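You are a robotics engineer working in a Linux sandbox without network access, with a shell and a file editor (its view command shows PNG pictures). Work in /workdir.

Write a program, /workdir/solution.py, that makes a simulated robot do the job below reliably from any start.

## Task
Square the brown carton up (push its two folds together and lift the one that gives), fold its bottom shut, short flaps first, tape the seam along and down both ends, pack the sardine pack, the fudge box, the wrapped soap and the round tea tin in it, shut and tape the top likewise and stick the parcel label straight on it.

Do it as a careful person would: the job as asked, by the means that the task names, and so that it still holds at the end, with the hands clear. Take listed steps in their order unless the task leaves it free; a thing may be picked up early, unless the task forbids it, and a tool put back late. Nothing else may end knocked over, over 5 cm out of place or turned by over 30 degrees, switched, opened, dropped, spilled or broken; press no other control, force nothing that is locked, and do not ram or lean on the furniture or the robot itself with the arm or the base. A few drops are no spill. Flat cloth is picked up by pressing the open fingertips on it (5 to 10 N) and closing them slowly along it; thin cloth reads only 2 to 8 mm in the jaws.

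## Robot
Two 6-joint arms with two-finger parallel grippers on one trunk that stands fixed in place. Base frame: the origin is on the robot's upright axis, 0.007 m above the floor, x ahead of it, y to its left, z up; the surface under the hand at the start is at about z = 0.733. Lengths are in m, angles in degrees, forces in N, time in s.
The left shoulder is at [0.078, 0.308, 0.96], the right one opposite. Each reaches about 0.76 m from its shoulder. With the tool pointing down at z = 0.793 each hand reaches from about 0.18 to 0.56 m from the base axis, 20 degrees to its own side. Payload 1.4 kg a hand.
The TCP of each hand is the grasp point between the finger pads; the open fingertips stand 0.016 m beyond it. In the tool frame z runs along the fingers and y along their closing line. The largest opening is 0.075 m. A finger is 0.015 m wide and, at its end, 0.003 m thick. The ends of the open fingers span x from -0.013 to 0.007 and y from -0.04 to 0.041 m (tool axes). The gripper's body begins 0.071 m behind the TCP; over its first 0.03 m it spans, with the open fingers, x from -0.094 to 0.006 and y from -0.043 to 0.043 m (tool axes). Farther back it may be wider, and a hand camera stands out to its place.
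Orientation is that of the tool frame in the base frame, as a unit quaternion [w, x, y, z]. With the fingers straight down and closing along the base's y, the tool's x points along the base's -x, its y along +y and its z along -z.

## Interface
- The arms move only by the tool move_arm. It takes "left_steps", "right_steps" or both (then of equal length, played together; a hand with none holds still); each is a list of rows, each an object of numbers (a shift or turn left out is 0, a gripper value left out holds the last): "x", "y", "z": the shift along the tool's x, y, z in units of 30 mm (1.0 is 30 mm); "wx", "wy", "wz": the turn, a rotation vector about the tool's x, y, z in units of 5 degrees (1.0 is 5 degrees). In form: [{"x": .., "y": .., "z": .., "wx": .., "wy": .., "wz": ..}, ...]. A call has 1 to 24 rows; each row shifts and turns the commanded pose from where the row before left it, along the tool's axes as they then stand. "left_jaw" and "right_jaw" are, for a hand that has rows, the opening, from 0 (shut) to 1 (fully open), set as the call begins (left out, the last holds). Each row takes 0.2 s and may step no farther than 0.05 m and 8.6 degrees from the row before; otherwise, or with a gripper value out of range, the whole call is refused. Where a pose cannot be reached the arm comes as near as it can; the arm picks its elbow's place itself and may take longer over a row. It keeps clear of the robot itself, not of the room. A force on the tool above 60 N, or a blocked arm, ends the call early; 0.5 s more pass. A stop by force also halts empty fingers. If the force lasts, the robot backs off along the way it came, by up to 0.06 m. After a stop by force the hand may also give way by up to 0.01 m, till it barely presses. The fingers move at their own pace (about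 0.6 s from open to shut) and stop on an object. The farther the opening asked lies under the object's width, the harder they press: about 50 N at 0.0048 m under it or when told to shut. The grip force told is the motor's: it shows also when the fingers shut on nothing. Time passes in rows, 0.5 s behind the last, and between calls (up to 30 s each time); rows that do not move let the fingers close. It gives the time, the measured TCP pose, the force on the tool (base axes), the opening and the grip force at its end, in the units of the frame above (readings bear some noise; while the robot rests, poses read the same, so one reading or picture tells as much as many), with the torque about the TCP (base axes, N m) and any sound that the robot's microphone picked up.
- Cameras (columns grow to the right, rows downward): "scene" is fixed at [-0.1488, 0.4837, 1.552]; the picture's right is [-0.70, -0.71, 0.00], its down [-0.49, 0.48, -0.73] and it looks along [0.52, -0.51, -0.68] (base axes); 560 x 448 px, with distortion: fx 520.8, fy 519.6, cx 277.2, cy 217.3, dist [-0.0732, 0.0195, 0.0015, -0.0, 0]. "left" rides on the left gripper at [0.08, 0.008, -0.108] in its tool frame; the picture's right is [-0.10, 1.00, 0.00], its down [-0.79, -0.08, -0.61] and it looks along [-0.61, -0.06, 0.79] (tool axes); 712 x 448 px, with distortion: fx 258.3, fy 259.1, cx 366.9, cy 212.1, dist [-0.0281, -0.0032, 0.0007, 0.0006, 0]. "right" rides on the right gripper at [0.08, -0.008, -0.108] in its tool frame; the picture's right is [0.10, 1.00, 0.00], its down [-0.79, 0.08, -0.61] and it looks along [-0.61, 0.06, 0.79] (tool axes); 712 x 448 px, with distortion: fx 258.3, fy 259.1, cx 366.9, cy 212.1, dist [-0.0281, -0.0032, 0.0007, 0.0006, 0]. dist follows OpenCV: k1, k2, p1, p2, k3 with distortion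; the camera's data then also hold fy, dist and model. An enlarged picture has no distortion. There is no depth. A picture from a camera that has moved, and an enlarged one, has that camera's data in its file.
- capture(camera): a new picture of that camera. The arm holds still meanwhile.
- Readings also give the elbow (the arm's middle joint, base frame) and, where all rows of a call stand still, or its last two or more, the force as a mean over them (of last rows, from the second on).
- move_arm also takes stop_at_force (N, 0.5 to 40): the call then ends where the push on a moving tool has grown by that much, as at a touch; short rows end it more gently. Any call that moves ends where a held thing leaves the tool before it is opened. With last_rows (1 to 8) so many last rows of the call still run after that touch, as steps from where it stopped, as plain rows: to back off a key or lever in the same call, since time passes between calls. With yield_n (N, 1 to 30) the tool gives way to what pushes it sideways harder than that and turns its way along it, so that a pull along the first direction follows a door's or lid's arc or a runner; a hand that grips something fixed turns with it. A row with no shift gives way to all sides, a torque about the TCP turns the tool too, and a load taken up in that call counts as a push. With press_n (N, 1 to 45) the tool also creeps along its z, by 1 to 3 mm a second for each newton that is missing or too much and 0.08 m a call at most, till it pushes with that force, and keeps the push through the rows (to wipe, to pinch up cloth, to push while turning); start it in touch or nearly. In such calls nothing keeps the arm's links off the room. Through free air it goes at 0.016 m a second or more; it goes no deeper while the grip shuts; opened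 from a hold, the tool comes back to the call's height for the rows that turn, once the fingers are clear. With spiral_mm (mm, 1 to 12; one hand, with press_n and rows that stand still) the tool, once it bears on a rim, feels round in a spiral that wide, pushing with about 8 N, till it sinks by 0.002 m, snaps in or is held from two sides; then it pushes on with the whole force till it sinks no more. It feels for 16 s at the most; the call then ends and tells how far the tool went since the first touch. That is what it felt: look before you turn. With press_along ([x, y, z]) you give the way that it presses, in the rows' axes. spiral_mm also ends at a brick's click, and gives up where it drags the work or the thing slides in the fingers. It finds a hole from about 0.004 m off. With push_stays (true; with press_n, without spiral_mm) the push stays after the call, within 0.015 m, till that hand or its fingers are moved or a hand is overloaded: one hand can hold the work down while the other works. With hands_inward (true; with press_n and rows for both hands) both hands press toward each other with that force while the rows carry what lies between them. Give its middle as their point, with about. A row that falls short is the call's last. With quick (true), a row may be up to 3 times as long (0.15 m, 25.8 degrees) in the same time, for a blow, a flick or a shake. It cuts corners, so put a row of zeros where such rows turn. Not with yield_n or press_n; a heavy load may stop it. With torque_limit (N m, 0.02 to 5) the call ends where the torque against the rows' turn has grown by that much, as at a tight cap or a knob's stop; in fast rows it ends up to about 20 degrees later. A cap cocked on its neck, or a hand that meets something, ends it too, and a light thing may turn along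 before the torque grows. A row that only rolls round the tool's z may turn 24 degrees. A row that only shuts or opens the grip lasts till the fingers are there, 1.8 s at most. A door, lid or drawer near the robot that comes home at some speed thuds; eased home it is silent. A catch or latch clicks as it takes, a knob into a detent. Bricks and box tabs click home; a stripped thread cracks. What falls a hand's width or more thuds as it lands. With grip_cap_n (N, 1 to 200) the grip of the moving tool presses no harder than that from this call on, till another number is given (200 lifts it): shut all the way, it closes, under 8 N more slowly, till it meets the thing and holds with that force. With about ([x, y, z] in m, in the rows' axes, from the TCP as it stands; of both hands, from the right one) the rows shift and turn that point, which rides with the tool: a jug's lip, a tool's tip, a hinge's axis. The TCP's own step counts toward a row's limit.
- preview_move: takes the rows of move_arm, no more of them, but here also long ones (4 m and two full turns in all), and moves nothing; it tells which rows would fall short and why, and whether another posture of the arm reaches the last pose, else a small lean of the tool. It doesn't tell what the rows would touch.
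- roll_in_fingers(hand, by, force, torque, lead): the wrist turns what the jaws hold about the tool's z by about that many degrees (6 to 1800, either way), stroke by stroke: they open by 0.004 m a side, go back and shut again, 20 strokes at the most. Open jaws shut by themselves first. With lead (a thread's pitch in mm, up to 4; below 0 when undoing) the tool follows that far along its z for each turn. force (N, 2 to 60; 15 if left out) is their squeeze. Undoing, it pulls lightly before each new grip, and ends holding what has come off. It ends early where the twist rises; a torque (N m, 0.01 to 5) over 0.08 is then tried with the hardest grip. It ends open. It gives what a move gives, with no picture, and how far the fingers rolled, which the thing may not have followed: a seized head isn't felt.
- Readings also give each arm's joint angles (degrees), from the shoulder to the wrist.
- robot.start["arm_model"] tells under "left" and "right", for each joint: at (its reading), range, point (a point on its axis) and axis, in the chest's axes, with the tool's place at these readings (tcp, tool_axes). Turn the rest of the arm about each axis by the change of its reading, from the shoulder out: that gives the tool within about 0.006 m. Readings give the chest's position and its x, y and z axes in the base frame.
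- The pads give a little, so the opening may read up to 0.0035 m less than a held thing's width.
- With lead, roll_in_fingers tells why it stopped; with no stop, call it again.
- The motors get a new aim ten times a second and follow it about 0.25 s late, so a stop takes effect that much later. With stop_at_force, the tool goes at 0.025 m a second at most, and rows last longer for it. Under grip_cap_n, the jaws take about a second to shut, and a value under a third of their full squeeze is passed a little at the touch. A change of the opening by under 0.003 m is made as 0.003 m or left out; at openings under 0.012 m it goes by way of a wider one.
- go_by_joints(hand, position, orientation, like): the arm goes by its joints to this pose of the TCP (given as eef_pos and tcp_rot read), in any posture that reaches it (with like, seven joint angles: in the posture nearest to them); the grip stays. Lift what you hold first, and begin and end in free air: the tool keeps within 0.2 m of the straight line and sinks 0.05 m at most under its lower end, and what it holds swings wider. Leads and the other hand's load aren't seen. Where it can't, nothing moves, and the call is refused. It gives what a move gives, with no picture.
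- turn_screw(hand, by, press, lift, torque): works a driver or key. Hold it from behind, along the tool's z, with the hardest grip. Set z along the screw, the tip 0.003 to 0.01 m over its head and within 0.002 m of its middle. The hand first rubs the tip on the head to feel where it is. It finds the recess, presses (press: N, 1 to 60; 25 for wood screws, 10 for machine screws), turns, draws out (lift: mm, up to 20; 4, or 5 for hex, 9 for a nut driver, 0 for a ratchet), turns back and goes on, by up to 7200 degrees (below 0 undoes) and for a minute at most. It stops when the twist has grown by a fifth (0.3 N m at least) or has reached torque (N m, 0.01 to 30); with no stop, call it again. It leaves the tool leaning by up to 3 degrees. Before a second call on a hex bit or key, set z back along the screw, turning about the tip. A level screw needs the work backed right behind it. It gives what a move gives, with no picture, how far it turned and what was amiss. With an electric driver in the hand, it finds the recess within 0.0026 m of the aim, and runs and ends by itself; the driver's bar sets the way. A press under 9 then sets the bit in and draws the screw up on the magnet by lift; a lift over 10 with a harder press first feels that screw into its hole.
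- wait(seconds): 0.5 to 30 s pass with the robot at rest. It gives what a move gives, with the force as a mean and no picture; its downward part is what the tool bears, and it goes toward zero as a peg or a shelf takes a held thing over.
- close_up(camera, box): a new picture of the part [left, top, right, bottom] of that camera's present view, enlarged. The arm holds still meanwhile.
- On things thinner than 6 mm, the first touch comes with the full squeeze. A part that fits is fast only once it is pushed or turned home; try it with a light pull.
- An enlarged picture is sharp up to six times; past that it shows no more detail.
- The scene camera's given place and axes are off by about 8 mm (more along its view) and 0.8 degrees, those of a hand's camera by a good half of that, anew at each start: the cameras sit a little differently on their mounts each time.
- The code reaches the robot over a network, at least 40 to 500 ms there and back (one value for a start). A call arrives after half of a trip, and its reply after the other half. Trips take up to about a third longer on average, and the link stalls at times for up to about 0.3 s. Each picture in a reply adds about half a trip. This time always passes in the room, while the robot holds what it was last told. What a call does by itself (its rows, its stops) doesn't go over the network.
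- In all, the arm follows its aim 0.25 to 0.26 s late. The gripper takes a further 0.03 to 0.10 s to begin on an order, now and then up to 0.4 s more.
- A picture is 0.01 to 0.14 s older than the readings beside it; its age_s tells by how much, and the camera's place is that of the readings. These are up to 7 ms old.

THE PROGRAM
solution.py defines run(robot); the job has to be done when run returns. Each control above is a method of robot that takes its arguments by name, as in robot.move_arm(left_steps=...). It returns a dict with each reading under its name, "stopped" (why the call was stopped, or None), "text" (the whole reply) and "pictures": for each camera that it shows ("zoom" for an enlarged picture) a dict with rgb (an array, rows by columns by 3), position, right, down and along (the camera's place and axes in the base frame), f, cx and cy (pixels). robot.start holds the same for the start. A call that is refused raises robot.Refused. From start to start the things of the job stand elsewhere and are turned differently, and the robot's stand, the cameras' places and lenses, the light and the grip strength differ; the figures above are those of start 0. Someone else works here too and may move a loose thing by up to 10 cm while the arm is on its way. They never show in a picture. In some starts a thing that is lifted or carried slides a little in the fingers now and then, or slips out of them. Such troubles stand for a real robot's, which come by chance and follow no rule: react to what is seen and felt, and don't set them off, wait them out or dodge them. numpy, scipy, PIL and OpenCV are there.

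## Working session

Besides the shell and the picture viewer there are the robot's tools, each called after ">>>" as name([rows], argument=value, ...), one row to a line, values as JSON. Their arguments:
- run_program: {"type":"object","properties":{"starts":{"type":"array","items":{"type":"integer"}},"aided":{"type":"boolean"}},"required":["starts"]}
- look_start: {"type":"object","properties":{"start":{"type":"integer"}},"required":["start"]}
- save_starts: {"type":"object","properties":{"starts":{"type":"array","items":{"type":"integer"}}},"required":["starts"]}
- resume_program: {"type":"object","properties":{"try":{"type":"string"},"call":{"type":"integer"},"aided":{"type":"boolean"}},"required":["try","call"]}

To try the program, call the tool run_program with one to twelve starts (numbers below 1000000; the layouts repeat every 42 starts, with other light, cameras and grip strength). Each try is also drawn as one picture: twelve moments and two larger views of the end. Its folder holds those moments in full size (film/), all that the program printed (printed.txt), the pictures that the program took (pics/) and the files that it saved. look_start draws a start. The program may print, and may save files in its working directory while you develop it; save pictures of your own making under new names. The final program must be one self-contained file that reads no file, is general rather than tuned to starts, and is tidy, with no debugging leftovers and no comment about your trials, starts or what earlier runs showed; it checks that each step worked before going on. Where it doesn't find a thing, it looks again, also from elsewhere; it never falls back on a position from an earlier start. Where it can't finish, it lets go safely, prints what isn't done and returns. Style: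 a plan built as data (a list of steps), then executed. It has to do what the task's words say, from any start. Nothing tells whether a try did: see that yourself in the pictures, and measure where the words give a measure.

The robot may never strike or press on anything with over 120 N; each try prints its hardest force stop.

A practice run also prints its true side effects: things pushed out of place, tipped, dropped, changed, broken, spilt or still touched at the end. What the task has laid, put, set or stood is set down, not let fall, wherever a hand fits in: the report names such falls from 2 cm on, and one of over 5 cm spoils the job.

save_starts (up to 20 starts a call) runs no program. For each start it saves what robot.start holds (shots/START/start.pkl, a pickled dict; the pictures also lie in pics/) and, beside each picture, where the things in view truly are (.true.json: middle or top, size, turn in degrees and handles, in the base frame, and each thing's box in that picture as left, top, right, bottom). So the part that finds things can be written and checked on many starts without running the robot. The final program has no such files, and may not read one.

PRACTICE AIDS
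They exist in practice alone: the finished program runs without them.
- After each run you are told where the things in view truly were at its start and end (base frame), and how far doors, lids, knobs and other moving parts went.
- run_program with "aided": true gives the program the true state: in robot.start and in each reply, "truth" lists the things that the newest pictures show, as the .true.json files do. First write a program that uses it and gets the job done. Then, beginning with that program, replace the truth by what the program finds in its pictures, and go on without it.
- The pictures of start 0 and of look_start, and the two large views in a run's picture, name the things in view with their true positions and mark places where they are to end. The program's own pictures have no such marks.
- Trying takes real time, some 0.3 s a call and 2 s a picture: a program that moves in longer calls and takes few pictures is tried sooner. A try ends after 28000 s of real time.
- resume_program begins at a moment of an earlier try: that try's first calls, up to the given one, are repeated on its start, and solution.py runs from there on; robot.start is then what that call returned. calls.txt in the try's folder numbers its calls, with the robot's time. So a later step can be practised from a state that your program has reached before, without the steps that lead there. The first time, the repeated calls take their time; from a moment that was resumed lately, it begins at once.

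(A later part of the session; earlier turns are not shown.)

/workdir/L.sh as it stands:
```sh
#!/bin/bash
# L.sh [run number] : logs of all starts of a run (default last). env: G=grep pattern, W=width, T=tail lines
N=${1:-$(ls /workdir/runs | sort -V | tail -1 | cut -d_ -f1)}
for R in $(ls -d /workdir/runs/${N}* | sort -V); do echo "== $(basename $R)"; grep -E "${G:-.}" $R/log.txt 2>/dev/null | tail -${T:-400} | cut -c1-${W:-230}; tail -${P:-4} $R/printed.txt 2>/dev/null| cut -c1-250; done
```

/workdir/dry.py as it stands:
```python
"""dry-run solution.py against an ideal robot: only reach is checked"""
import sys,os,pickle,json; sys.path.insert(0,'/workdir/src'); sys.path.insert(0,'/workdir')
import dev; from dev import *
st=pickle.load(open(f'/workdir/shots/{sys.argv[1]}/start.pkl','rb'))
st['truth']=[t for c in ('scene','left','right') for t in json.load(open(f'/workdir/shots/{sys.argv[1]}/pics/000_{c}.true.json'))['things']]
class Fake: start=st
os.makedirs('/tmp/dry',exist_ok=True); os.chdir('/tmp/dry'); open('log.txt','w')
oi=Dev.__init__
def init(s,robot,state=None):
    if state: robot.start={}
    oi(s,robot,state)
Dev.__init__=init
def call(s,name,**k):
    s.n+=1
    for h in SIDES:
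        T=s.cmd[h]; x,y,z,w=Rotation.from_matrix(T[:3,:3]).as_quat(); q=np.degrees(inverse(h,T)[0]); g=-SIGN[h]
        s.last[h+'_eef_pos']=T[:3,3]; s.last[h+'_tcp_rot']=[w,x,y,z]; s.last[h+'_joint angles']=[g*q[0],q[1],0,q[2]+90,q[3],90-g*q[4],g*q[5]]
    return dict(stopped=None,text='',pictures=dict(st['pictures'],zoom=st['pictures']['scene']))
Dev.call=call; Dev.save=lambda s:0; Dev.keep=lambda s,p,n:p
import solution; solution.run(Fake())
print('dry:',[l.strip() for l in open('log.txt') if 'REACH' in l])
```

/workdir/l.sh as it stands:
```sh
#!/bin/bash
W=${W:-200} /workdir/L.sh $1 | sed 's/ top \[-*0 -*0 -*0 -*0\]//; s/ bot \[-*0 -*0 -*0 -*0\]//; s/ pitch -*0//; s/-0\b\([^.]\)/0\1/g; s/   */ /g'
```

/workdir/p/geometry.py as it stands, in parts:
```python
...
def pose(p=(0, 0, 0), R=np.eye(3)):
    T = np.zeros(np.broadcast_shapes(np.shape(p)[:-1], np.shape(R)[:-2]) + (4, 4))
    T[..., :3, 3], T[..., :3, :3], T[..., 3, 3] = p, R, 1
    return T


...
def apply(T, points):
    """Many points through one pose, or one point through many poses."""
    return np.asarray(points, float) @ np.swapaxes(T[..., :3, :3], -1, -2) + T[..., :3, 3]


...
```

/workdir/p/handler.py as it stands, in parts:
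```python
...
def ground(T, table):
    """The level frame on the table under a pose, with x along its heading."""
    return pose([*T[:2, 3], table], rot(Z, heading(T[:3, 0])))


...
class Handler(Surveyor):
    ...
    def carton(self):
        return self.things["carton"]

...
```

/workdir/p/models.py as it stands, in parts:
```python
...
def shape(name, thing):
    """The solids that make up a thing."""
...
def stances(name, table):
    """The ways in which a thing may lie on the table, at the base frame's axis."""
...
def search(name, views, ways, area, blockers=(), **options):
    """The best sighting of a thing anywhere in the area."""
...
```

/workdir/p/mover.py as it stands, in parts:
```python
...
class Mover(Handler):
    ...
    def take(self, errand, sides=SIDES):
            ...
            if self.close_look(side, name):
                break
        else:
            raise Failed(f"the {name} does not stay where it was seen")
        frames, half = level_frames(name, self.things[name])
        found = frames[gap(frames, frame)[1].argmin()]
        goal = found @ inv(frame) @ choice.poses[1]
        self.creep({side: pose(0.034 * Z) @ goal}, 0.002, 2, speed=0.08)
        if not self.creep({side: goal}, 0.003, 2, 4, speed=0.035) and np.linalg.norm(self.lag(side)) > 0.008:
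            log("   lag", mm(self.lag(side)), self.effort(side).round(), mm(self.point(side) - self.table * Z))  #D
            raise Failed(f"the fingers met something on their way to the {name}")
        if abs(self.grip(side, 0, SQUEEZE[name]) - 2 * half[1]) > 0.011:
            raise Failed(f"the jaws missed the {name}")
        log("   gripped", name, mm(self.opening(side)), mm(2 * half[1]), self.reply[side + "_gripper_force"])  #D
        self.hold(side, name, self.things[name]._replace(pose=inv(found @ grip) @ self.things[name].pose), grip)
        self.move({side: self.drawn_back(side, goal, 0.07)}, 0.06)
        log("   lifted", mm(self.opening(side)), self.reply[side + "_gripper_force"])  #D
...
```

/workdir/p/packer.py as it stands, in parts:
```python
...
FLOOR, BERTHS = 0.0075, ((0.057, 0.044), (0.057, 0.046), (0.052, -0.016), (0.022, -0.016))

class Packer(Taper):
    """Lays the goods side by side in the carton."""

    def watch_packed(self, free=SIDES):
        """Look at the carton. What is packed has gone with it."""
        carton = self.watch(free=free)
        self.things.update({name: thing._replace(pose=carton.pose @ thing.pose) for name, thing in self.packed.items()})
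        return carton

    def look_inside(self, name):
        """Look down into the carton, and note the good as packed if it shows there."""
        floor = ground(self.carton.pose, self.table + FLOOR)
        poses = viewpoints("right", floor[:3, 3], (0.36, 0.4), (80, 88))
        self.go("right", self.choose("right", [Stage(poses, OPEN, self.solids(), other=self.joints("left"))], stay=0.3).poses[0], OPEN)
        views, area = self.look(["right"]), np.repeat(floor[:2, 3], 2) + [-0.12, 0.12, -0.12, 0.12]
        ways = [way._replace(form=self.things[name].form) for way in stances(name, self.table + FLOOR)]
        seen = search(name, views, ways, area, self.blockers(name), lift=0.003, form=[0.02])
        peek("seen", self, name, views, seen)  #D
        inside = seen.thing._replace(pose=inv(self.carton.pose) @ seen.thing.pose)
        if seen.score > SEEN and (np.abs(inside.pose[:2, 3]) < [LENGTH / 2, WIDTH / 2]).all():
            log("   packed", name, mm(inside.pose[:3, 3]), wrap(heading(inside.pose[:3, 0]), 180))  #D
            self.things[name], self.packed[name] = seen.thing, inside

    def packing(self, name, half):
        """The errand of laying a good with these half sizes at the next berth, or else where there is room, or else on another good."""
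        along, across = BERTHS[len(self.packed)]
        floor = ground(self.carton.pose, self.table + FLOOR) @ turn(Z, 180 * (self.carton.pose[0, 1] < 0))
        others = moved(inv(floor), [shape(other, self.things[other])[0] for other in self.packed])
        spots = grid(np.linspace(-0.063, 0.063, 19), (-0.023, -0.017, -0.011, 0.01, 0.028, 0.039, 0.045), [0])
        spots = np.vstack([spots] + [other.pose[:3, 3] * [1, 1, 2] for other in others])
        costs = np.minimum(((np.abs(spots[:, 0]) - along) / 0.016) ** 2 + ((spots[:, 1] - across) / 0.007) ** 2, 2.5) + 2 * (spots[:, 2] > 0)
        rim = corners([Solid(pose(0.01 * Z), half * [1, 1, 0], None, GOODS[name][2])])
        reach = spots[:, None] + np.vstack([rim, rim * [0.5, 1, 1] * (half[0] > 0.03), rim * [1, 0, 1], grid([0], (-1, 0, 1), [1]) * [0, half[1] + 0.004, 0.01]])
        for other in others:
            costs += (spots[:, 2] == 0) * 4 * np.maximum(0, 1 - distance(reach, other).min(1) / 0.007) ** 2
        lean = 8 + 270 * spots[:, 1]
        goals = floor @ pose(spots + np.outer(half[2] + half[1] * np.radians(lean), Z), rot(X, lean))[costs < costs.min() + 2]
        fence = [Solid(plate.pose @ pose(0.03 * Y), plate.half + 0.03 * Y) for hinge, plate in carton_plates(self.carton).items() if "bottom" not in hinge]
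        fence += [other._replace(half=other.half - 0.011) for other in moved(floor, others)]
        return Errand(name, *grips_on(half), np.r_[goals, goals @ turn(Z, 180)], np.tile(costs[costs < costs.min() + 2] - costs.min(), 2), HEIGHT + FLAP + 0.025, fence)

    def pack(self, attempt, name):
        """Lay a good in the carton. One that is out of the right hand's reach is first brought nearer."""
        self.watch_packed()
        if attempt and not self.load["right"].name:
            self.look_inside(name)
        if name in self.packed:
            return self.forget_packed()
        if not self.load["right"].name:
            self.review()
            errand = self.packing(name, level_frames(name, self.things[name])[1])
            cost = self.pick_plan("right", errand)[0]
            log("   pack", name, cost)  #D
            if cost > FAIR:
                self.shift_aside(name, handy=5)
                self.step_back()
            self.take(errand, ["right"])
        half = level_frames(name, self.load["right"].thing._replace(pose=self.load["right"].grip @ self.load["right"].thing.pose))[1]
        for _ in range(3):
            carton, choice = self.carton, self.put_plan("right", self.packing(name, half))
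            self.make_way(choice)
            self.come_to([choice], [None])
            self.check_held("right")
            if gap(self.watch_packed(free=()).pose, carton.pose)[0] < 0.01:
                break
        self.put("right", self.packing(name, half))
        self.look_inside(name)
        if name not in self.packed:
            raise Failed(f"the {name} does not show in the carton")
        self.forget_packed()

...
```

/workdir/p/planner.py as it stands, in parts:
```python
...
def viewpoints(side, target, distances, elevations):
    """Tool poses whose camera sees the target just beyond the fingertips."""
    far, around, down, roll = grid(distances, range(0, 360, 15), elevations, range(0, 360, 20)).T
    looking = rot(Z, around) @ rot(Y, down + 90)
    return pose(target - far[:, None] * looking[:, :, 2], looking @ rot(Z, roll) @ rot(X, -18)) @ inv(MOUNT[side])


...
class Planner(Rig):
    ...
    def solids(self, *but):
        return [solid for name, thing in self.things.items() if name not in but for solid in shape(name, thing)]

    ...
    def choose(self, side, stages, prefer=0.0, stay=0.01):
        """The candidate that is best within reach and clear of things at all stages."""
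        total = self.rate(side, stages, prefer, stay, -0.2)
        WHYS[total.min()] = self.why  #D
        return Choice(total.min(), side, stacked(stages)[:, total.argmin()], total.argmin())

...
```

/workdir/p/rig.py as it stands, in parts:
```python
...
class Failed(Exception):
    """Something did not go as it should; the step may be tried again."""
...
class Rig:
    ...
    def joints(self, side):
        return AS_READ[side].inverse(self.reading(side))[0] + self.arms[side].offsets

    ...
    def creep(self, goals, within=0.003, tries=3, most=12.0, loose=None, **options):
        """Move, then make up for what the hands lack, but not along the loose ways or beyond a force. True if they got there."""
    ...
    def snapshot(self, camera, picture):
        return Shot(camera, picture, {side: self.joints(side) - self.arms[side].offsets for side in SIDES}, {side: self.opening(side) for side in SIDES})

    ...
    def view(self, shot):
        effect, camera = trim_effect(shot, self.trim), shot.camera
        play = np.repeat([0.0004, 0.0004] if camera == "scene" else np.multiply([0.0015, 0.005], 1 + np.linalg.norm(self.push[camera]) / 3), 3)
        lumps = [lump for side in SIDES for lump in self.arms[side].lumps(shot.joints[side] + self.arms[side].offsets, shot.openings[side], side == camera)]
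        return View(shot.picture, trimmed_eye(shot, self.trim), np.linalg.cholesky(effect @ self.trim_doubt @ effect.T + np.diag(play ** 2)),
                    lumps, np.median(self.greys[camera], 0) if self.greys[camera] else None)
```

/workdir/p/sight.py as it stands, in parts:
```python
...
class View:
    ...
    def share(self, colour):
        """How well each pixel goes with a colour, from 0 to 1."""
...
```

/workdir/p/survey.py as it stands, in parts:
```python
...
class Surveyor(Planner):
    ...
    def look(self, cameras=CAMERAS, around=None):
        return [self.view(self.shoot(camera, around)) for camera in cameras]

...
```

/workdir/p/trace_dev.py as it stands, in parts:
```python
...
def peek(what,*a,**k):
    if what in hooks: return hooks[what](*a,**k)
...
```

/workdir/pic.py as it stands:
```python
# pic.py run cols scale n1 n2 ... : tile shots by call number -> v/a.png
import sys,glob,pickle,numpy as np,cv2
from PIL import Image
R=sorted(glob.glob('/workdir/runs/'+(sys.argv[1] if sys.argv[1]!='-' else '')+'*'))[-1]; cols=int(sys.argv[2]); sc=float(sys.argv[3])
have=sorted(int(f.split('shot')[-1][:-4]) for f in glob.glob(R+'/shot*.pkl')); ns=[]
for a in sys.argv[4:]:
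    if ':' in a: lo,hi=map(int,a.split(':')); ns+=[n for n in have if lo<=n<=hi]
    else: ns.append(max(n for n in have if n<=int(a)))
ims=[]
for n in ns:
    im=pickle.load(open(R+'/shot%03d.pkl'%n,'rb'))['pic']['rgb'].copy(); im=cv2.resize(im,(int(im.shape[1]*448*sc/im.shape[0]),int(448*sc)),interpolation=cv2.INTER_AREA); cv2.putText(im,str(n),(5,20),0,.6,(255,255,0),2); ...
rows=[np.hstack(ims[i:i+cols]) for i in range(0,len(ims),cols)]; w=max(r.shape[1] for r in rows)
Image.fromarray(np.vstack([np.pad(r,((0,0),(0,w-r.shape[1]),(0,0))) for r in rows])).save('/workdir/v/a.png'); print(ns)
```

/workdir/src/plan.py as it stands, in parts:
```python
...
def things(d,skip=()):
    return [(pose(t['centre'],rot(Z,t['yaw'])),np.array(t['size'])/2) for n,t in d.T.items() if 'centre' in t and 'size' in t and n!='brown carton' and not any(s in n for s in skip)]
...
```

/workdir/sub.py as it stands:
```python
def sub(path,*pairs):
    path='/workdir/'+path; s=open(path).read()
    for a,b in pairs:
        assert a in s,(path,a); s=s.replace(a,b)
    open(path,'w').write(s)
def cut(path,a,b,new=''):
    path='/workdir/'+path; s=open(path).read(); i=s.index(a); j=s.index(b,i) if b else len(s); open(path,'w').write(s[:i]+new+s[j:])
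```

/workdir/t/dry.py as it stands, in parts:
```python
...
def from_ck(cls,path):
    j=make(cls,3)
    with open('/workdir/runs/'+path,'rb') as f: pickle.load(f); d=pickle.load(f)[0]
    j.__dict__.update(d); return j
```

>>> resume_program(try="073_start3", call=564, aided=true)

```text
start 3: the program ran to its end; ended at 929 s after 112 calls; force stops 0; side effects: gift fudge broken; picture: runs/078_start3/film.png
truly, at the start (base frame, m): brown carton middle [0.308, -0.283, 0.743], turned -82.0 degrees; sardine pack middle [0.36, 0.131, 0.754], turned 136.0 degrees; brown carton inside top [0.264, -0.289, 0.83], turned -82.0 degrees; fudge box middle [0.373, -0.08, 0.759], turned -121.0 degrees; wrapped soap middle [0.287, -0.016, 0.755], turned 72.0 degrees; round tea tin middle [0.508, 0.089, 0.76], turned -80.0 degrees; parcel label middle [0.537, -0.078, 0.816], turned -112.0 degrees; brown carton left bottom flap middle [0.214, -0.26, 0.75], turned to 0.0 degrees (shut 90.0, open 0.0); brown carton front bottom flap middle [0.215, -0.295, 0.743], turned to 0.0 degrees (shut 90.0, open 0.0); brown carton left wall middle [0.303, -0.248, 0.75], turned to 2.0 degrees (shut 90.0, open 0.0); brown carton back bottom flap middle [0.238, -0.464, 0.753], turned to 0.0 degrees (shut 90.0, open 0.0); brown carton left top flap middle [0.392, -0.236, 0.75], turned to 0.0 degrees (shut 90.0, open 0.0); brown carton back wall middle [0.331, -0.451, 0.753], turned to 178.0 degrees (shut 90.0, open 0.0); brown carton front top flap middle [0.401, -0.27, 0.743], turned to 0.0 degrees (shut 90.0, open 0.0); brown carton right bottom flap middle [0.247, -0.498, 0.746], turned to -0.0 degrees (shut 90.0, open 0.0); brown carton right wall middle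 [0.336, -0.486, 0.746], turned to 2.0 degrees (shut 90.0, open 0.0)
truly, at the end (base frame, m): brown carton middle [0.464, -0.177, 0.793], turned -55.0 degrees; sardine pack middle [0.454, -0.249, 0.761], turned 124.0 degrees; brown carton inside top [0.393, -0.227, 0.749], turned -55.0 degrees; fudge box middle [0.396, -0.152, 0.766], turned -51.0 degrees; wrapped soap middle [0.278, 0.0, 0.755], turned 137.0 degrees; round tea tin middle [0.508, 0.089, 0.76], turned -80.0 degrees; parcel label middle [0.537, -0.078, 0.816], turned -112.0 degrees; brown carton back top flap middle [0.323, -0.277, 0.887], turned to 0.3 degrees (shut 90.0, open 0.0); brown carton front top flap middle [0.463, -0.177, 0.887], turned to 1.2 degrees (shut 90.0, open 0.0); brown carton left top flap middle [0.323, -0.128, 0.883], turned to 1.3 degrees (shut 90.0, open 0.0); brown carton right top flap middle [0.464, -0.326, 0.883], turned to 0.0 degrees (shut 90.0, open 0.0); brown carton back wall middle [0.323, -0.277, 0.793], turned to 90.1 degrees (shut 90.0, open 0.0); brown carton left wall middle [0.323, -0.128, 0.793], turned to 89.9 degrees (shut 90.0, open 0.0); brown carton right wall middle [0.464, -0.326, 0.793], turned to 89.9 degrees (shut 90.0, open 0.0); brown carton back bottom flap middle [0.358, -0.252, 0.743], turned to 90.2 degrees (shut 90.0, open 0.0); brown carton left bottom flap middle [0.348, -0.163, 0.747], turned to 89.9 degrees (shut 90.0, open 0.0)
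truly, parts that move: brown carton left bottom flap turns from 90 (shut) to 0 (open) degrees: 0 at the start, 0 to 89.9 on the way, 89.9 at the end; brown carton front bottom flap turns from 90 (shut) to 0 (open) degrees: 0 at the start, 0 to 90.2 on the way, 90.1 at the end; brown carton left wall turns from 90 (shut) to 0 (open) degrees: 2 at the start, 2 to 89.9 on the way, 89.9 at the end; brown carton back bottom flap turns from 90 (shut) to 0 (open) degrees: 0 at the start, 0 to 90.2 on the way, 90.2 at the end; brown carton left top flap turns from 90 (shut) to 0 (open) degrees: 0 at the start, 0 to 1.3 on the way, 1.3 at the end; brown carton back wall turns from 90 (shut) to 0 (open) degrees: 178 at the start, 90.1 to 178 on the way, 90.1 at the end; brown carton front top flap turns from 90 (shut) to 0 (open) degrees: 0 at the start, 0 to 1.2 on the way, 1.2 at the end; brown carton right bottom flap turns from 90 (shut) to 0 (open) degrees: -0 at the start, -0 to 89.9 on the way, 89.9 at the end
```

```bash
cd /workdir && sed -i 's#^W=\(.*\)$#W=\1 | sed "s/ roll 0//; s/ bot \\[90 90 90 90\\]//; s/ pack\\b//; s/ box\\b//; s/wrapped //; s/tea //"#' l.sh && ./l.sh 078 | grep -v "down [0-9][0-9][0-9]* \[-*[0-3] -*[0-3] -*[0-4]\]"; cat runs/078_start3/printed.txt
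```

```text
== 078_start3
564 begin 07:06:46 (/workdir/runs/073_start3/ck0564.pkl 5.2)
567 seen carton 0.83/0.83 462 [394 -225 51] yaw 125 c 90 top [1 1 0 0] ERR [1 1 0] -0.8 [0 0 0 0 -1 0 0 0 0]
570 sardine pack 5.15
570 pick sardine ((right 3.77 margin 10 lack [0 0.2] q [63 61 -43 66 -8 -71]))
575 seen sardine 0.82/0.82 109 [362 130 14] 136 ERR [2 -1 2] -0.2 [-0.06]
578 gripped sardine 56 52 9.9
579 lifted 56 9.8
582 held sardine 0.821 94 [2 1 1] [0 -2 0] (ERR [4 0 6])
582 put sardine ((r 1.3)) [225 -100 754]
586 down 0 [0 0 0] [0 0 -3]
591 seen sardine 0.85/0.85 105 [226 -98 14] 46 ERR [-1 2 1] -0.2 [-0.04]
593 pick sardine ((r 2))
598 seen sardine 0.88/0.88 93 [225 -99 14] 46 ERR [-2 1 2] -0.2 [-0.03]
602 gripped sardine 52 53 11.4
603 lifted 52 11.1
606 held sardine 0.82 68 [5 1 1] [0 0 0] (ERR [1 1 1])
612 held sardine 0.859 82 [1 0 2] [0 -5 0] (ERR [1 -3 1])
615 seen carton 0.74/0.74 471 [392 -228 51] yaw 125 c 90 top [2 0 0 0] ERR [-1 -1 -1] -0.4 [0 1 0 0 -1 0 0 0 0]
615 put sardine ((right 2.57 margin 14 lack [0 0.6 0.7] q [20 4 16 49 -11 -104])) [456 -251 771]
628 down 0 [3 0 3] [3 -1 -5]
633 seen sardine 0.86/0.86 74 [457 -250 21] 124 ERR [3 -2 2] 0.1 [-0.03]
633 packed sardine [-56 -41 -29] -0.944
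633 STEP 12 | sim 884 wall 80 cpu 6
636 seen carton 0.82/0.82 321 [394 -227 51] yaw 125 c 90 top [2 1 -2 1] ERR [0 0 0] 0 [0 1 1 -2 0 0 0 0 0]
639 fudge 0.0152
639 pick fudge ((r 0))
643 seen fudge 0.30/0.68 105 [349 49 17] 135 ERR [0 3 0] -0.8 [-0.05]
647 gripped fudge 41 45 8.7
648 lifted 41 8.6
651 held fudge 0.726 93 [0 1 -4] [0 -2 0] (ERR [1 2 4])
657 held fudge 0.733 55 [1 -1 -2] [0 1 0] (ERR [1 -4 3])
660 seen carton 0.78/0.78 383 [392 -227 52] yaw 125 c 89 top [3 0 -2 2] ERR [-1 0 1] -0.3 [0 1 0 -2 1 0 0 0 0]
660 put fudge ((r 2.2)) [397 -156 774]
666 down 113 [1 0 5] [1 0 1]
670 down 16 [-4 -1 0] [1 1 -2]
671 down 0 [9 3 3] [3 2 -7]
676 seen fudge 0.20/0.47 48 [433 -149 26] 36 ERR [37 3 1] 87.4 [-0.05]
676 FAILED the fudge does not show in the carton
```

```bash
cd /workdir && python3 pic.py 078 3 0.9 633 642 676; grep -n "COLOURS" -A3 p/sight.py | head -40; grep -n "def coverage" -A16 p/sight.py; grep -n "SEEN" p/survey.py | head -2
```

```text
[633, 642, 676]
6:COLOURS = {"card": (54, 27, 0.17, 0.68), "tape": (52, 22, 0.55, 1.5), "yellow": (81, 13, 0.65, 3.0),
7-           "orange": (61, 15, 0.55, 2.0), "blue": (-136, 22, 0.3, 2.0), "purple": (-57, 17, 0.3, 2.0),
8-           "pink": (-13, 24, 0.2, 0.9), "green": (138, 20, 0.25, 2.0)}
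9-
--
80:                hue, width, least, most = COLOURS[colour]
81-                off = wrap(np.degrees(np.arctan2(b, a)) - hue) / width
82-                share = np.exp(-off ** 4 - 0.7 * (least / depth) ** 4 - 0.7 * (depth / most) ** 8)
83-            self.shares[colour] = share.astype(np.float32)
240:def coverage(views, eyes, solids, blockers):
241-    """How well the solids' faces in sight show their colours, from 0 to 1."""
242-    total, count = 0.0, 1.0
243-    for solid in solids:
244-        points = apply(solid.pose, grid(*[(-0.6, 0, 0.6) if h > 0.004 else [0] for h in solid.half]) * solid.half)
245-        others = [s for s in solids if s is not solid] + list(blockers)
246-        for view, eye in zip(views, eyes) if solid.colour else ():
247-            pixels, rays = view.project(points, eye)[None], points - eye[:3, 3]
248-            seen = sample(view.clear, pixels)[0] * (cast(eye[:3, 3], rays, others)[0] >= cast(eye[:3, 3], rays, [solid])[0])
249-            total, count = total + seen @ sample(view.share(solid.colour), pixels)[0], count + seen.sum()
250-    return total / count
6:SEEN = 0.3
93:        if min(seen.score, stand.score) < SEEN:
```

View /workdir/v/a.png

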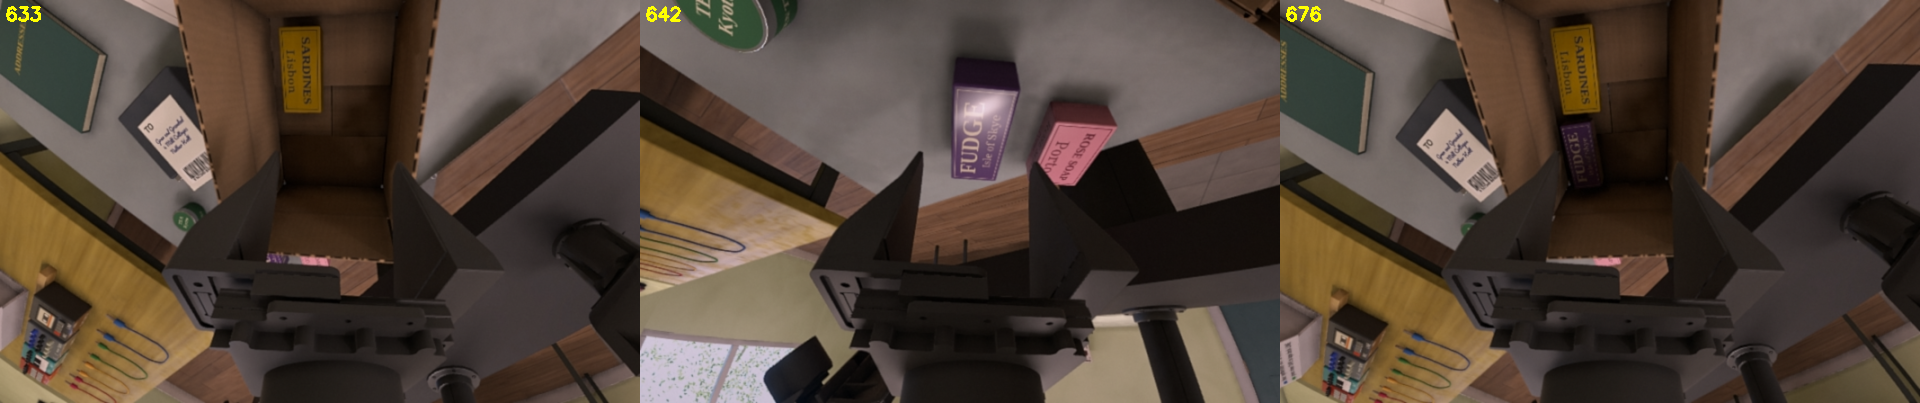

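```bash
cd /workdir && sed -n 40,84p p/sight.py; cd t; cat > col.py <<'E'
from dry import *
from labeller import *
j=from_ck(Labeller,'078_start3/ck0633.pkl')
def stat(n,box):
    d=pickle.load(open(f'/workdir/runs/078_start3/shot{n:03d}.pkl','rb')); j.reply=d['last']; v=j.view(j.snapshot('right',d['pic']))
    x0,y0,x1,y1=[int(b/.9) for b in box]; print(n,v.rgb[y0:y1,x0:x1].reshape(-1,3).mean(0).round(),{k:np.shape(a) for k,a in v.__dict__.items() if np.ndim(a)>1}); return v,(slice(y0,y1),slice(x0,x1))
for n,b in ((676,(288,125,312,180))),(642,(318,95,365,175)),(642,(320,62,372,85)),(676,(325,125,375,175)),(676,(200,270,230,290))):
    v,s=stat(n,b); a,b=np.moveaxis(v.tint[s],-1,0) if hasattr(v,'tint') else (0,0)
    print(np.percentile(np.degrees(np.arctan2(b,a)),(10,30,50,70,90)).round(),np.percentile(np.hypot(a,b),(10,30,50,70,90)).round(2),v.share('purple')[s].mean())
E
python3 col.py
```

```text
    def __init__(self, picture, eye, doubt, lumps=(), grey=None):
        self.eye, self.doubt, self.shares = eye, doubt, {}
        self.focal = np.array([picture["f"], picture.get("fy", picture["f"])])
        self.middle = np.array([picture["cx"], picture["cy"]])
        self.rgb = np.ascontiguousarray(picture["rgb"])
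        self.clear = np.pad(np.ones(np.array(self.rgb.shape[:2]) - 6, np.float32), 3)
        if picture.get("dist") is not None:
            lens = np.vstack([np.c_[np.diag(self.focal), self.middle], Z])
            self.rgb, self.clear = (cv2.undistort(a, lens, np.array(picture["dist"], float)) for a in (self.rgb, self.clear))
        logs = np.log(cv2.GaussianBlur(self.rgb.astype(np.float32), (0, 0), 0.8) + 6)
        self.tones = logs @ np.float32([[1, 0, 1 / 3], [-1, 1, 1 / 3], [0, -1, 1 / 3]])
        self.grey = self.find_grey() if grey is None else grey
        self.tones -= np.float32([*self.grey, np.median(self.tones[::4, ::4, 2])])
        self.slopes = [cv2.Sobel(self.tones, -1, *way, scale=1 / 8) for way in ((1, 0), (0, 1))]
        ring = (rot(Z, np.arange(0, 360, 30)) @ X)
        for centres, radii in lumps:
            ahead = apply(inv(eye), centres)[:, 2] > radii + 0.005
            if ahead.any():
                across = axes(centres[ahead] - eye[:3, 3], eye[:3, 0] + 0.01 * eye[:3, 1])
                rim = centres[ahead, None] + radii[ahead, None, None] * (ring @ np.swapaxes(across, 1, 2))
                cv2.fillConvexPoly(self.clear, cv2.convexHull(self.project(rim.reshape(-1, 3)).astype(np.int32)), 0)

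    def find_grey(self):
        tones = self.tones[::4, ::4].reshape(-1, 3)
        tints, grey = tones[tones[:, 2] > 3.2, :2], np.array([0.03, 0.08])
        for width in (0.12, 0.1, 0.08, 0.07, 0.06, 0.06):
            weight = np.exp(-((tints - grey) ** 2).sum(1) / (2 * width ** 2)) + 1e-12
            grey = weight @ tints / weight.sum()
        return grey

    def share(self, colour):
        """How well each pixel goes with a colour, from 0 to 1."""
        if colour not in self.shares:
            a, b, light = cv2.split(self.tones)
            depth = np.hypot(a, b) + 1e-3
            if colour == "white":
                share = np.clip((light - 0.15) / 0.25, 0, 1) * np.exp(-(depth / 0.2) ** 4)
            elif colour == "dark":
                share = np.clip((-0.25 - light) / 0.3, 0, 1) * np.exp(-(depth / 0.4) ** 4)
            else:
                hue, width, least, most = COLOURS[colour]
                off = wrap(np.degrees(np.arctan2(b, a)) - hue) / width
                share = np.exp(-off ** 4 - 0.7 * (least / depth) ** 4 - 0.7 * (depth / most) ** 8)
            self.shares[colour] = share.astype(np.float32)
        return self.shares[colour]  File "/workdir/t/col.py", line 7
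    for n,b in ((676,(288,125,312,180))),(642,(318,95,365,175)),(642,(320,62,372,85)),(676,(325,125,375,175)),(676,(200,270,230,290))):
                                                                                                                                     ^
SyntaxError: unmatched ')'
```

```bash
cd /workdir/t; sed -i 's/(288,125,312,180)))/(288,125,312,180))/; s/np.moveaxis(v.tint\[s\],-1,0) if hasattr(v,.tint.) else (0,0)/np.moveaxis(v.tones[s][...,:2],-1,0)/; s/,{k:np.shape.*>1})/)/' col.py; python3 col.py; ls /workdir/t
```

```text
676 [41. 25. 31.]
[-52. -43. -31. -20.   3.] [0.2  0.31 0.39 0.48 0.65] 0.29336217
642 [148. 121. 135.]
[-83. -69. -61. -59. -48.] [0.07 0.11 0.16 0.26 0.42] 0.22313912
642 [28. 15. 27.]
[-56. -55. -54. -54. -53.] [0.54 0.56 0.57 0.59 0.62] 0.94715923
676 [25. 14.  6.]
[49. 55. 57. 59. 61.] [0.52 0.58 0.61 0.63 0.66] 0.0
676 [55. 49. 49.]
[-109. -104. -100.  -96.   19.] [0.03 0.05 0.06 0.07 0.08] 0.0
D.sh
D5.sh
body.py
cal.pkl
cal1.py
cal2.py
cal3.pkl
cal3.py
cal4.py
cal5.py
cal6.py
cal7.py
col.py
common.py
crop.py
d1.py
d2.py
d3.py
d4.py
d5.py
dims.py
dry.py
fr.pkl
fr.py
lay.pkl
lf.py
map.py
map2.py
map3.py
map4.py
map5.py
mklay.py
s0.py
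tv.py
x.py
```

```bash
cd /workdir && python3 - <<'E'
from sub import *
sub('p/sight.py',('(-57, 17, 0.3, 2.0)','(-57, 20, 0.18, 2.0)'))
cut('p/packer.py','    def look_inside(self, name):','    def packing(self','''    def look_inside(self, name):
        """Look down into the carton: note where the packed goods lie by now, and the named one if it shows there."""
        floor = ground(self.carton.pose, self.table + FLOOR)
        poses = viewpoints("right", floor[:3, 3], (0.36, 0.4), (80, 88))
        self.go("right", self.choose("right", [Stage(poses, OPEN, self.solids(), other=self.joints("left"))], stay=0.3).poses[0], OPEN)
        views, area = self.look(["right"]), np.repeat(floor[:2, 3], 2) + [-0.12, 0.12, -0.12, 0.12]
        views[0].tones[..., :2] -= LIGHT_INSIDE
        for good in {*self.packed, name}:
            ways = [way._replace(form=self.things[good].form) for way in stances(good, self.table + FLOOR)]
            seen = search(good, views, ways, area, shape("carton", self.carton), lift=0.003, form=[0.02])
            peek("seen", self, good, views, seen)  #D
            if seen.score > SEEN and (np.abs(apply(inv(floor), seen.thing.pose[:3, 3])[:2]) < [LENGTH / 2, WIDTH / 2]).all():
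                self.note_packed(good, seen.thing)

    def note_packed(self, name, thing):
        self.things[name], self.packed[name] = thing, thing._replace(pose=inv(self.carton.pose) @ thing.pose)

''')
sub('p/packer.py',('''        self.look_inside(name)
        if name not in self.packed:
            raise Failed(f"the {name} does not show in the carton")
        self.forget''','''        self.note_packed(name, self.things[name])
        self.look_inside(name)
        self.forget'''),("\n\nclass Packer","""
# The tint that the card gives to the light in there.
LIGHT_INSIDE = np.float32([0.08, 0.13])


class Packer"""))
E
```

```text
(no output)
```

>>> resume_program(try="078_start3", call=633, aided=true)

```text
start 3: the program ran to its end; ended at 943 s after 58 calls; force stops 0; side effects: gift fudge broken; picture: runs/079_start3/film.png
truly, at the start (base frame, m): brown carton middle [0.308, -0.283, 0.743], turned -82.0 degrees; sardine pack middle [0.36, 0.131, 0.754], turned 136.0 degrees; brown carton inside top [0.264, -0.289, 0.83], turned -82.0 degrees; fudge box middle [0.373, -0.08, 0.759], turned -121.0 degrees; wrapped soap middle [0.287, -0.016, 0.755], turned 72.0 degrees; round tea tin middle [0.508, 0.089, 0.76], turned -80.0 degrees; parcel label middle [0.537, -0.078, 0.816], turned -112.0 degrees; brown carton left bottom flap middle [0.214, -0.26, 0.75], turned to 0.0 degrees (shut 90.0, open 0.0); brown carton front bottom flap middle [0.215, -0.295, 0.743], turned to 0.0 degrees (shut 90.0, open 0.0); brown carton left wall middle [0.303, -0.248, 0.75], turned to 2.0 degrees (shut 90.0, open 0.0); brown carton back bottom flap middle [0.238, -0.464, 0.753], turned to 0.0 degrees (shut 90.0, open 0.0); brown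 carton left top flap middle [0.392, -0.236, 0.75], turned to 0.0 degrees (shut 90.0, open 0.0); brown carton back wall middle [0.331, -0.451, 0.753], turned to 178.0 degrees (shut 90.0, open 0.0); brown carton front top flap middle [0.401, -0.27, 0.743], turned to 0.0 degrees (shut 90.0, open 0.0); brown carton right bottom flap middle [0.247, -0.498, 0.746], turned to -0.0 degrees (shut 90.0, open 0.0); brown carton right wall middle [0.336, -0.486, 0.746], turned to 2.0 degrees (shut 90.0, open 0.0)
truly, at the end (base frame, m): brown carton middle [0.464, -0.177, 0.793], turned -55.0 degrees; sardine pack middle [0.453, -0.248, 0.761], turned 123.0 degrees; fudge box middle [0.391, -0.146, 0.766], turned -49.0 degrees; wrapped soap middle [0.278, 0.0, 0.755], turned 137.0 degrees; round tea tin middle [0.508, 0.089, 0.76], turned -80.0 degrees; parcel label middle [0.537, -0.078, 0.816], turned -112.0 degrees; brown carton left wall middle [0.323, -0.128, 0.793], turned to 89.9 degrees (shut 90.0, open 0.0); brown carton left top flap middle [0.323, -0.128, 0.883], turned to 1.3 degrees (shut 90.0, open 0.0); brown carton back bottom flap middle [0.358, -0.252, 0.743], turned to 90.1 degrees (shut 90.0, open 0.0); brown carton front top flap middle [0.464, -0.177, 0.887], turned to 1.1 degrees (shut 90.0, open 0.0); brown carton back wall middle [0.323, -0.277, 0.793], turned to 90.1 degrees (shut 90.0, open 0.0); label feeder middle [0.561, -0.087, 0.779], turned -112.0 degrees; brown carton back top flap middle [0.323, -0.277, 0.887], turned to 0.3 degrees (shut 90.0, open 0.0); brown carton right bottom flap middle [0.439, -0.291, 0.747], turned to 89.9 degrees (shut 90.0, open 0.0); brown carton right wall middle [0.464, -0.326, 0.793], turned to 89.9 degrees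 (shut 90.0, open 0.0); brown carton right top flap middle [0.464, -0.326, 0.883], turned to 0.0 degrees (shut 90.0, open 0.0)
truly, parts that move: brown carton left bottom flap turns from 90 (shut) to 0 (open) degrees: 0 at the start, 0 to 89.9 on the way, 89.9 at the end; brown carton front bottom flap turns from 90 (shut) to 0 (open) degrees: 0 at the start, 0 to 90.2 on the way, 90.1 at the end; brown carton left wall turns from 90 (shut) to 0 (open) degrees: 2 at the start, 2 to 89.9 on the way, 89.9 at the end; brown carton back bottom flap turns from 90 (shut) to 0 (open) degrees: 0 at the start, 0 to 90.2 on the way, 90.1 at the end; brown carton left top flap turns from 90 (shut) to 0 (open) degrees: 0 at the start, 0 to 1.3 on the way, 1.3 at the end; brown carton back wall turns from 90 (shut) to 0 (open) degrees: 178 at the start, 90.1 to 178 on the way, 90.1 at the end; brown carton front top flap turns from 90 (shut) to 0 (open) degrees: 0 at the start, 0 to 1.2 on the way, 1.1 at the end; brown carton right bottom flap turns from 90 (shut) to 0 (open) degrees: -0 at the start, -0 to 89.9 on the way, 89.9 at the end
```

```bash
cd /workdir && sed -i 's#s/tea //"#s/tea //" | grep -v "down [0-9][0-9][0-9]* \\[-*[0-4] -*[0-4] -*[0-5]\\]\\|lifted"#' l.sh && ./l.sh 079; cat runs/079_start3/printed.txt
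```

```text
== 079_start3
633 begin 07:11:22 (/workdir/runs/078_start3/ck0633.pkl 0.9)
636 seen carton 0.82/0.82 331 [393 -226 51] yaw 125 c 90 top [3 1 -1 1] ERR [-1 1 -1] 0 [0 1 0 -1 0 0 0 0 0]
639 fudge 0.0152
639 pick fudge ((r 0))
643 seen fudge 0.56/0.81 105 [349 48 17] 135 ERR [0 2 0] -0.9 [-0.05]
647 gripped fudge 41 45 8.2
651 held fudge 0.8 95 [1 1 -2] [0 3 -1] (ERR [0 0 1])
657 held fudge 0.72 50 [2 -1 1] [0 5 0] (ERR [1 1 -5])
660 seen carton 0.79/0.79 384 [392 -227 52] yaw 125 c 89 top [2 1 -1 2] ERR [-2 0 0] -0.2 [0 1 0 -1 0 0 0 0 0]
660 put fudge ((right 2.63 margin 5 lack [0 0.3 0.6] q [14 9 5 68 31 -113])) [392 -150 774]
669 down 48 [-5 -1 -1] [1 1 -1]
671 down 0 [6 2 6] [1 1 -3]
676 seen fudge 0.53/0.61 69 [391 -141 25] 127 ERR [0 5 1] -3.9 [-0.06]
676 seen sardine 0.78/0.78 74 [452 -249 21] 123 ERR [-1 -1 2] -0.2 [-0.03]
676 STEP 13 | sim 927 wall 114 cpu 3
679 seen carton 0.81/0.81 357 [392 -226 52] yaw 125 pitch 1 c 90 top [2 1 -1 1] ERR [-2 1 0] 0.1 [0 1 0 -1 0 0 0 0 0]
682 soap 1.7
682 pick soap ((r 1.7))
687 seen soap 0.89/0.89 100 [279 1 12] 136 ERR [1 1 -1] -0.6 [-0.02]
691 lag [-5 -6 -2] [0 0 -2] [277 14 7]
691 FAILED the fingers met something on their way to the soap
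```

```bash
cd /workdir && python3 - <<'E'
from sub import *
sub('p/mover.py',('''        if not self.creep({side: goal}, 0.003, 2, 4, speed=0.035) and np.linalg.norm(self.lag(side)) > 0.008:''','''        self.creep({side: goal}, 0.003, 3, 4, speed=0.035)
        if np.linalg.norm(self.lag(side) / [0.016, 0.016, 0.008]) > 1:'''))
E
```

```text
(no output)
```

>>> resume_program(try="079_start3", call=676, aided=true)

```text
start 3: the program ran to its end; ended at 1146 s after 182 calls; force stops 0; side effects: gift fudge broken; gift carton front top is still touched; gift carton back top is still touched; picture: runs/080_start3/film.png
truly, at the start (base frame, m): brown carton middle [0.308, -0.283, 0.743], turned -82.0 degrees; sardine pack middle [0.36, 0.131, 0.754], turned 136.0 degrees; brown carton inside top [0.264, -0.289, 0.83], turned -82.0 degrees; fudge box middle [0.373, -0.08, 0.759], turned -121.0 degrees; wrapped soap middle [0.287, -0.016, 0.755], turned 72.0 degrees; round tea tin middle [0.508, 0.089, 0.76], turned -80.0 degrees; parcel label middle [0.537, -0.078, 0.816], turned -112.0 degrees; brown carton left bottom flap middle [0.214, -0.26, 0.75], turned to 0.0 degrees (shut 90.0, open 0.0); brown carton front bottom flap middle [0.215, -0.295, 0.743], turned to 0.0 degrees (shut 90.0, open 0.0); brown carton left wall middle [0.303, -0.248, 0.75], turned to 2.0 degrees (shut 90.0, open 0.0); brown carton back bottom flap middle [0.238, -0.464, 0.753], turned to 0.0 degrees (shut 90.0, open 0.0); brown carton left top flap middle [0.392, -0.236, 0.75], turned to 0.0 degrees (shut 90.0, open 0.0); brown carton back wall middle [0.331, -0.451, 0.753], turned to 178.0 degrees (shut 90.0, open 0.0); brown carton front top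 flap middle [0.401, -0.27, 0.743], turned to 0.0 degrees (shut 90.0, open 0.0); brown carton right bottom flap middle [0.247, -0.498, 0.746], turned to -0.0 degrees (shut 90.0, open 0.0); brown carton right wall middle [0.336, -0.486, 0.746], turned to 2.0 degrees (shut 90.0, open 0.0)
truly, at the end (base frame, m): brown carton middle [0.461, -0.17, 0.794], turned -60.0 degrees; sardine pack middle [0.445, -0.239, 0.761], turned 118.0 degrees; fudge box middle [0.391, -0.131, 0.766], turned -54.0 degrees; wrapped soap middle [0.351, -0.182, 0.762], turned -58.0 degrees; parcel label middle [0.537, -0.078, 0.816], turned -112.0 degrees; brown carton left top flap middle [0.347, -0.144, 0.841], turned to 88.5 degrees (shut 90.0, open 0.0); brown carton left wall middle [0.326, -0.107, 0.793], turned to 89.9 degrees (shut 90.0, open 0.0); brown carton front top flap middle [0.427, -0.19, 0.86], turned to 68.2 degrees (shut 90.0, open 0.0); brown carton left bottom flap middle [0.347, -0.145, 0.747], turned to 89.7 degrees (shut 90.0, open 0.0); brown carton back top flap middle [0.307, -0.258, 0.887], turned to -6.1 degrees (shut 90.0, open 0.0); brown carton front bottom flap middle [0.424, -0.191, 0.743], turned to 90.0 degrees (shut 90.0, open 0.0); brown carton back wall middle [0.311, -0.256, 0.793], turned to 90.1 degrees (shut 90.0, open 0.0); brown carton back bottom flap middle [0.348, -0.235, 0.743], turned to 90.0 degrees (shut 90.0, open 0.0); brown carton right top flap middle [0.425, -0.281, 0.841], turned to 88.5 degrees (shut 90.0, open 0.0); brown carton right bottom flap middle [0.425, -0.281, 0.747], turned to 89.7 degrees (shut 90.0, open 0.0); brown carton right wall middle [0.446, -0.319, 0.794], turned to 89.9 degrees (shut 90.0, open 0.0)
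truly, parts that move: brown carton left bottom flap turns from 90 (shut) to 0 (open) degrees: 0 at the start, 0 to 89.9 on the way, 89.7 at the end; brown carton front bottom flap turns from 90 (shut) to 0 (open) degrees: 0 at the start, 0 to 90.2 on the way, 90 at the end; brown carton left wall turns from 90 (shut) to 0 (open) degrees: 2 at the start, 2 to 89.9 on the way, 89.9 at the end; brown carton back bottom flap turns from 90 (shut) to 0 (open) degrees: 0 at the start, 0 to 90.2 on the way, 90 at the end; brown carton left top flap turns from 90 (shut) to 0 (open) degrees: 0 at the start, 0 to 116.7 on the way, 88.5 at the end; brown carton back wall turns from 90 (shut) to 0 (open) degrees: 178 at the start, 90.1 to 178 on the way, 90.1 at the end; brown carton front top flap turns from 90 (shut) to 0 (open) degrees: 0 at the start, 0 to 68.2 on the way, 68.2 at the end; brown carton right bottom flap turns from 90 (shut) to 0 (open) degrees: -0 at the start, -0 to 89.9 on the way, 89.7 at the end
```

```bash
cd /workdir && ./l.sh 080; cat runs/080_start3/printed.txt
```

```text
== 080_start3
676 begin 07:13:41 (/workdir/runs/079_start3/ck0676.pkl 0.6)
679 seen carton 0.81/0.81 358 [392 -226 51] yaw 125 pitch 1 c 90 top [2 1 -1 1] ERR [-2 1 0] 0 [0 1 0 -1 0 0 0 0 0]
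682 soap 1.73
682 pick soap ((r 1.7))
687 seen soap 0.88/0.88 100 [279 2 12] 136 ERR [1 2 -1] -0.7 [-0.02]
692 gripped soap 50 50 11.7
696 held soap 0.887 63 [-1 0 -3] [0 2 0] (ERR [2 2 1])
702 held soap 0.888 63 [0 0 -1] [0 0 0] (ERR [1 -2 1])
705 seen carton 0.79/0.79 350 [392 -228 52] yaw 125 c 89 top [2 0 -1 2] ERR [-1 -1 0] -0.5 [0 1 -1 -1 1 0 0 0 0]
705 put soap ((right 2.87 margin 11 lack [0 0.5 0.7] q [18 6 8 76 9 -107])) [354 -203 765]
710 down 146 [-1 -1 6] [0 0 1]
711 down 113 [3 0 6] [1 0 1]
713 down 81 [-7 -2 1] [1 0 -2]
717 down 0 [1 0 2] [2 0 -7]
722 seen sardine 0.81/0.81 74 [453 -248 21] 123 ERR [0 0 2] -0.1 [-0.02]
722 seen soap 0.76/0.76 60 [354 -199 22] 127 ERR [-1 1 2] -0.8 [-0.01]
722 seen fudge 0.42/0.55 73 [396 -138 25] 130 ERR [5 8 1] -0.7 [-0.06]
722 STEP 14 | sim 981 wall 96 cpu 3
725 seen carton 0.81/0.81 352 [392 -226 51] yaw 125 pitch 1 c 90 top [2 1 -1 1] ERR [-1 1 0] -0.2 [0 1 0 -1 0 0 0 0 0]
728 tin 2.06
728 pick tin ((r 2.1))
733 seen tin 0.49/0.70 65 [511 94 20] 75 ERR [3 5 2] 0 [-0.04]
739 gripped tin 46 45 9.7
743 held tin 0.84 30 [1 0 -8] [0 1 0] (ERR [3 -1 7])
748 held tin 0.861 22 [0 0 -3] [0 0 0] (ERR [-2 1 6])
751 seen carton 0.81/0.81 359 [393 -227 52] yaw 125 c 90 top [2 1 -2 1] ERR [0 0 0] -0.2 [0 1 1 -2 0 0 0 0 0]
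751 put tin ((right 2.94 margin 31 lack [0 0.6 0.6] q [10 5 12 57 -27 62])) [402 -281 767]
764 down 0 [7 1 0] [3 -1 -8]
769 seen sardine 0.86/0.86 81 [453 -253 21] 122 ERR [1 -2 2] 0.3 [-0.03]
769 seen tin 0.15/0.40 46 [401 -282 27] 106 ERR [0 -3 2] 0 [-0.04]
769 seen soap 0.87/0.87 42 [355 -204 22] 126 ERR [0 -2 2] -1 [0]
769 seen fudge 0.54/0.69 66 [397 -151 31] 128 ERR [6 -3 7] -2.9 [-0.06]
769 STEP 15 | sim 1030 wall 148 cpu 5
772 seen carton 0.79/0.79 442 [392 -229 52] yaw 124 c 89 top [3 0 -2 3] ERR [-1 0 0] -0.5 [-1 1 0 -2 2 0 0 0 0]
772 handy 2.38 0.64
772 shift ((l 0.1) (r 0.2)) [385 -212] 119
778 seen carton 0.82/0.82 197 [393 -231 52] yaw 124 c 90 top [3 1 -2 1] ERR [0 -2 0] -0.2 [0 1 1 -2 0 0 0 0 0]
783 ([392 -229 52] (([-6 1 -4] [6 -9 0]) ([-1 -3 0] [-6 7 1]))) TRUE [393 -228 52] yaw 125 c 90 top [1 0 0 1]
786 ([392 -229 64] (([-1 -1 3] [4 -6 4]) ([2 -5 1] [-5 7 0]))) TRUE [388 -227 59] yaw 124 roll 3 pitch -1 c 90 top [1 0 0 1]
789 ([385 -212 64] (([-2 0 1] [3 -6 4]) ([3 -3 2] [-4 7 2]))) TRUE [380 -211 59] yaw 118 roll 4 c 90 top [1 0 0 1]
792 ([385 -212 52] (([-2 4 -8] [4 -9 1]) ([-1 0 -1] [-4 8 1]))) TRUE [384 -214 52] yaw 120 c 90 top [1 0 0 1]
800 seen carton 0.82/0.82 447 [384 -214 51] yaw 119 c 89 top [2 1 -2 1] ERR [-1 0 -1] -0.5 [-1 1 1 -2 0 0 0 0 0]
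800 STEP 16 set_handy | sim 1071 wall 190 cpu 7
803 seen carton 0.84/0.84 436 [384 -214 51] yaw 119 c 89 top [2 1 -2 1] ERR [0 0 -1] -0.5 [0 1 1 -2 0 0 0 0 0]
803 short ((l 0.2) (r 0.7))
809 seen carton 0.81/0.81 366 [384 -215 52] yaw 119 roll -1 c 89 top [0 2 -2 2] ERR [-1 -1 0] -0.6 [-1 -1 2 -2 1 0 0 0 0]
813 push 1 3.5 (([3 -3 3] [2 -3 -1]) ([2 -1 3] [-2 3 0]))
815 push 2 3.6 (([10 -17 13] [3 -5 -2]) ([-4 3 1] [-4 3 1]))
816 (30 28) TRUE [387 -215 52] yaw 121 c 90 top [13 0 24 1]
818 push 3 4.97 (([5 -8 7] [2 -4 -3]) ([0 2 0] [-2 3 -1]))
820 push 4 5.25 (([5 -8 7] [2 -3 -3]) ([0 3 -2] [-2 3 -3]))
821 (59 57) TRUE [387 -215 52] yaw 121 c 90 top [62 0 54 1]
823 push 5 5.41 (([5 -9 3] [2 -3 -5]) ([0 3 0] [-1 2 -3]))
825 push 6 5.52 (([4 -6 9] [2 -3 -6]) ([-1 4 -2] [-1 1 -4]))
826 (87 87) TRUE [387 -215 52] yaw 121 c 90 top [102 0 86 1]
828 push 7 4.83 (([1 -1 4] [1 -1 -5]) ([6 -2 6] [0 0 -4]))
830 push 8 3.95 (([-4 6 0] [0 0 -5]) ([7 -1 9] [2 -1 -2]))
831 (116 116) TRUE [387 -215 52] yaw 121 c 90 top [116 0 121 1]
838 seen carton 0.87/0.87 432 [386 -215 52] yaw 120 c 89 top [68 1 70 0] ERR [-1 0 0] -0.8 [-1 0 1 0 -1 0 0 0 0]
838 STEP 17 fold_short | sim 1113 wall 231 cpu 9
841 seen carton 0.87/0.87 432 [386 -215 52] yaw 120 c 89 top [68 1 70 1] ERR [-1 0 0] -0.8 [-1 0 0 0 0 0 0 0 0]
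841 long (front top) ((left 4.64 margin 3 lack [0 0 0 0 0.7 0.4] q [-43 13 29 -21 -16 6]) (right 2.73 margin 18 lack [0 0.8 0 0.8] q [-4 21 14 70 44 66]))
847 seen carton 0.87/0.87 372 [387 -215 52] yaw 120 c 89 top [68 1 72 1] ERR [1 0 1] -0.8 [-1 0 0 2 0 0 0 0 0]
858 call move_arm None (left hand out of reach, approached as far as the arm can: row 9 (row 9: the arm would meet the robot's body; short by 0.003 m and 2.0 degrees))
858 FAILED fold_long a pose was out of reach
```

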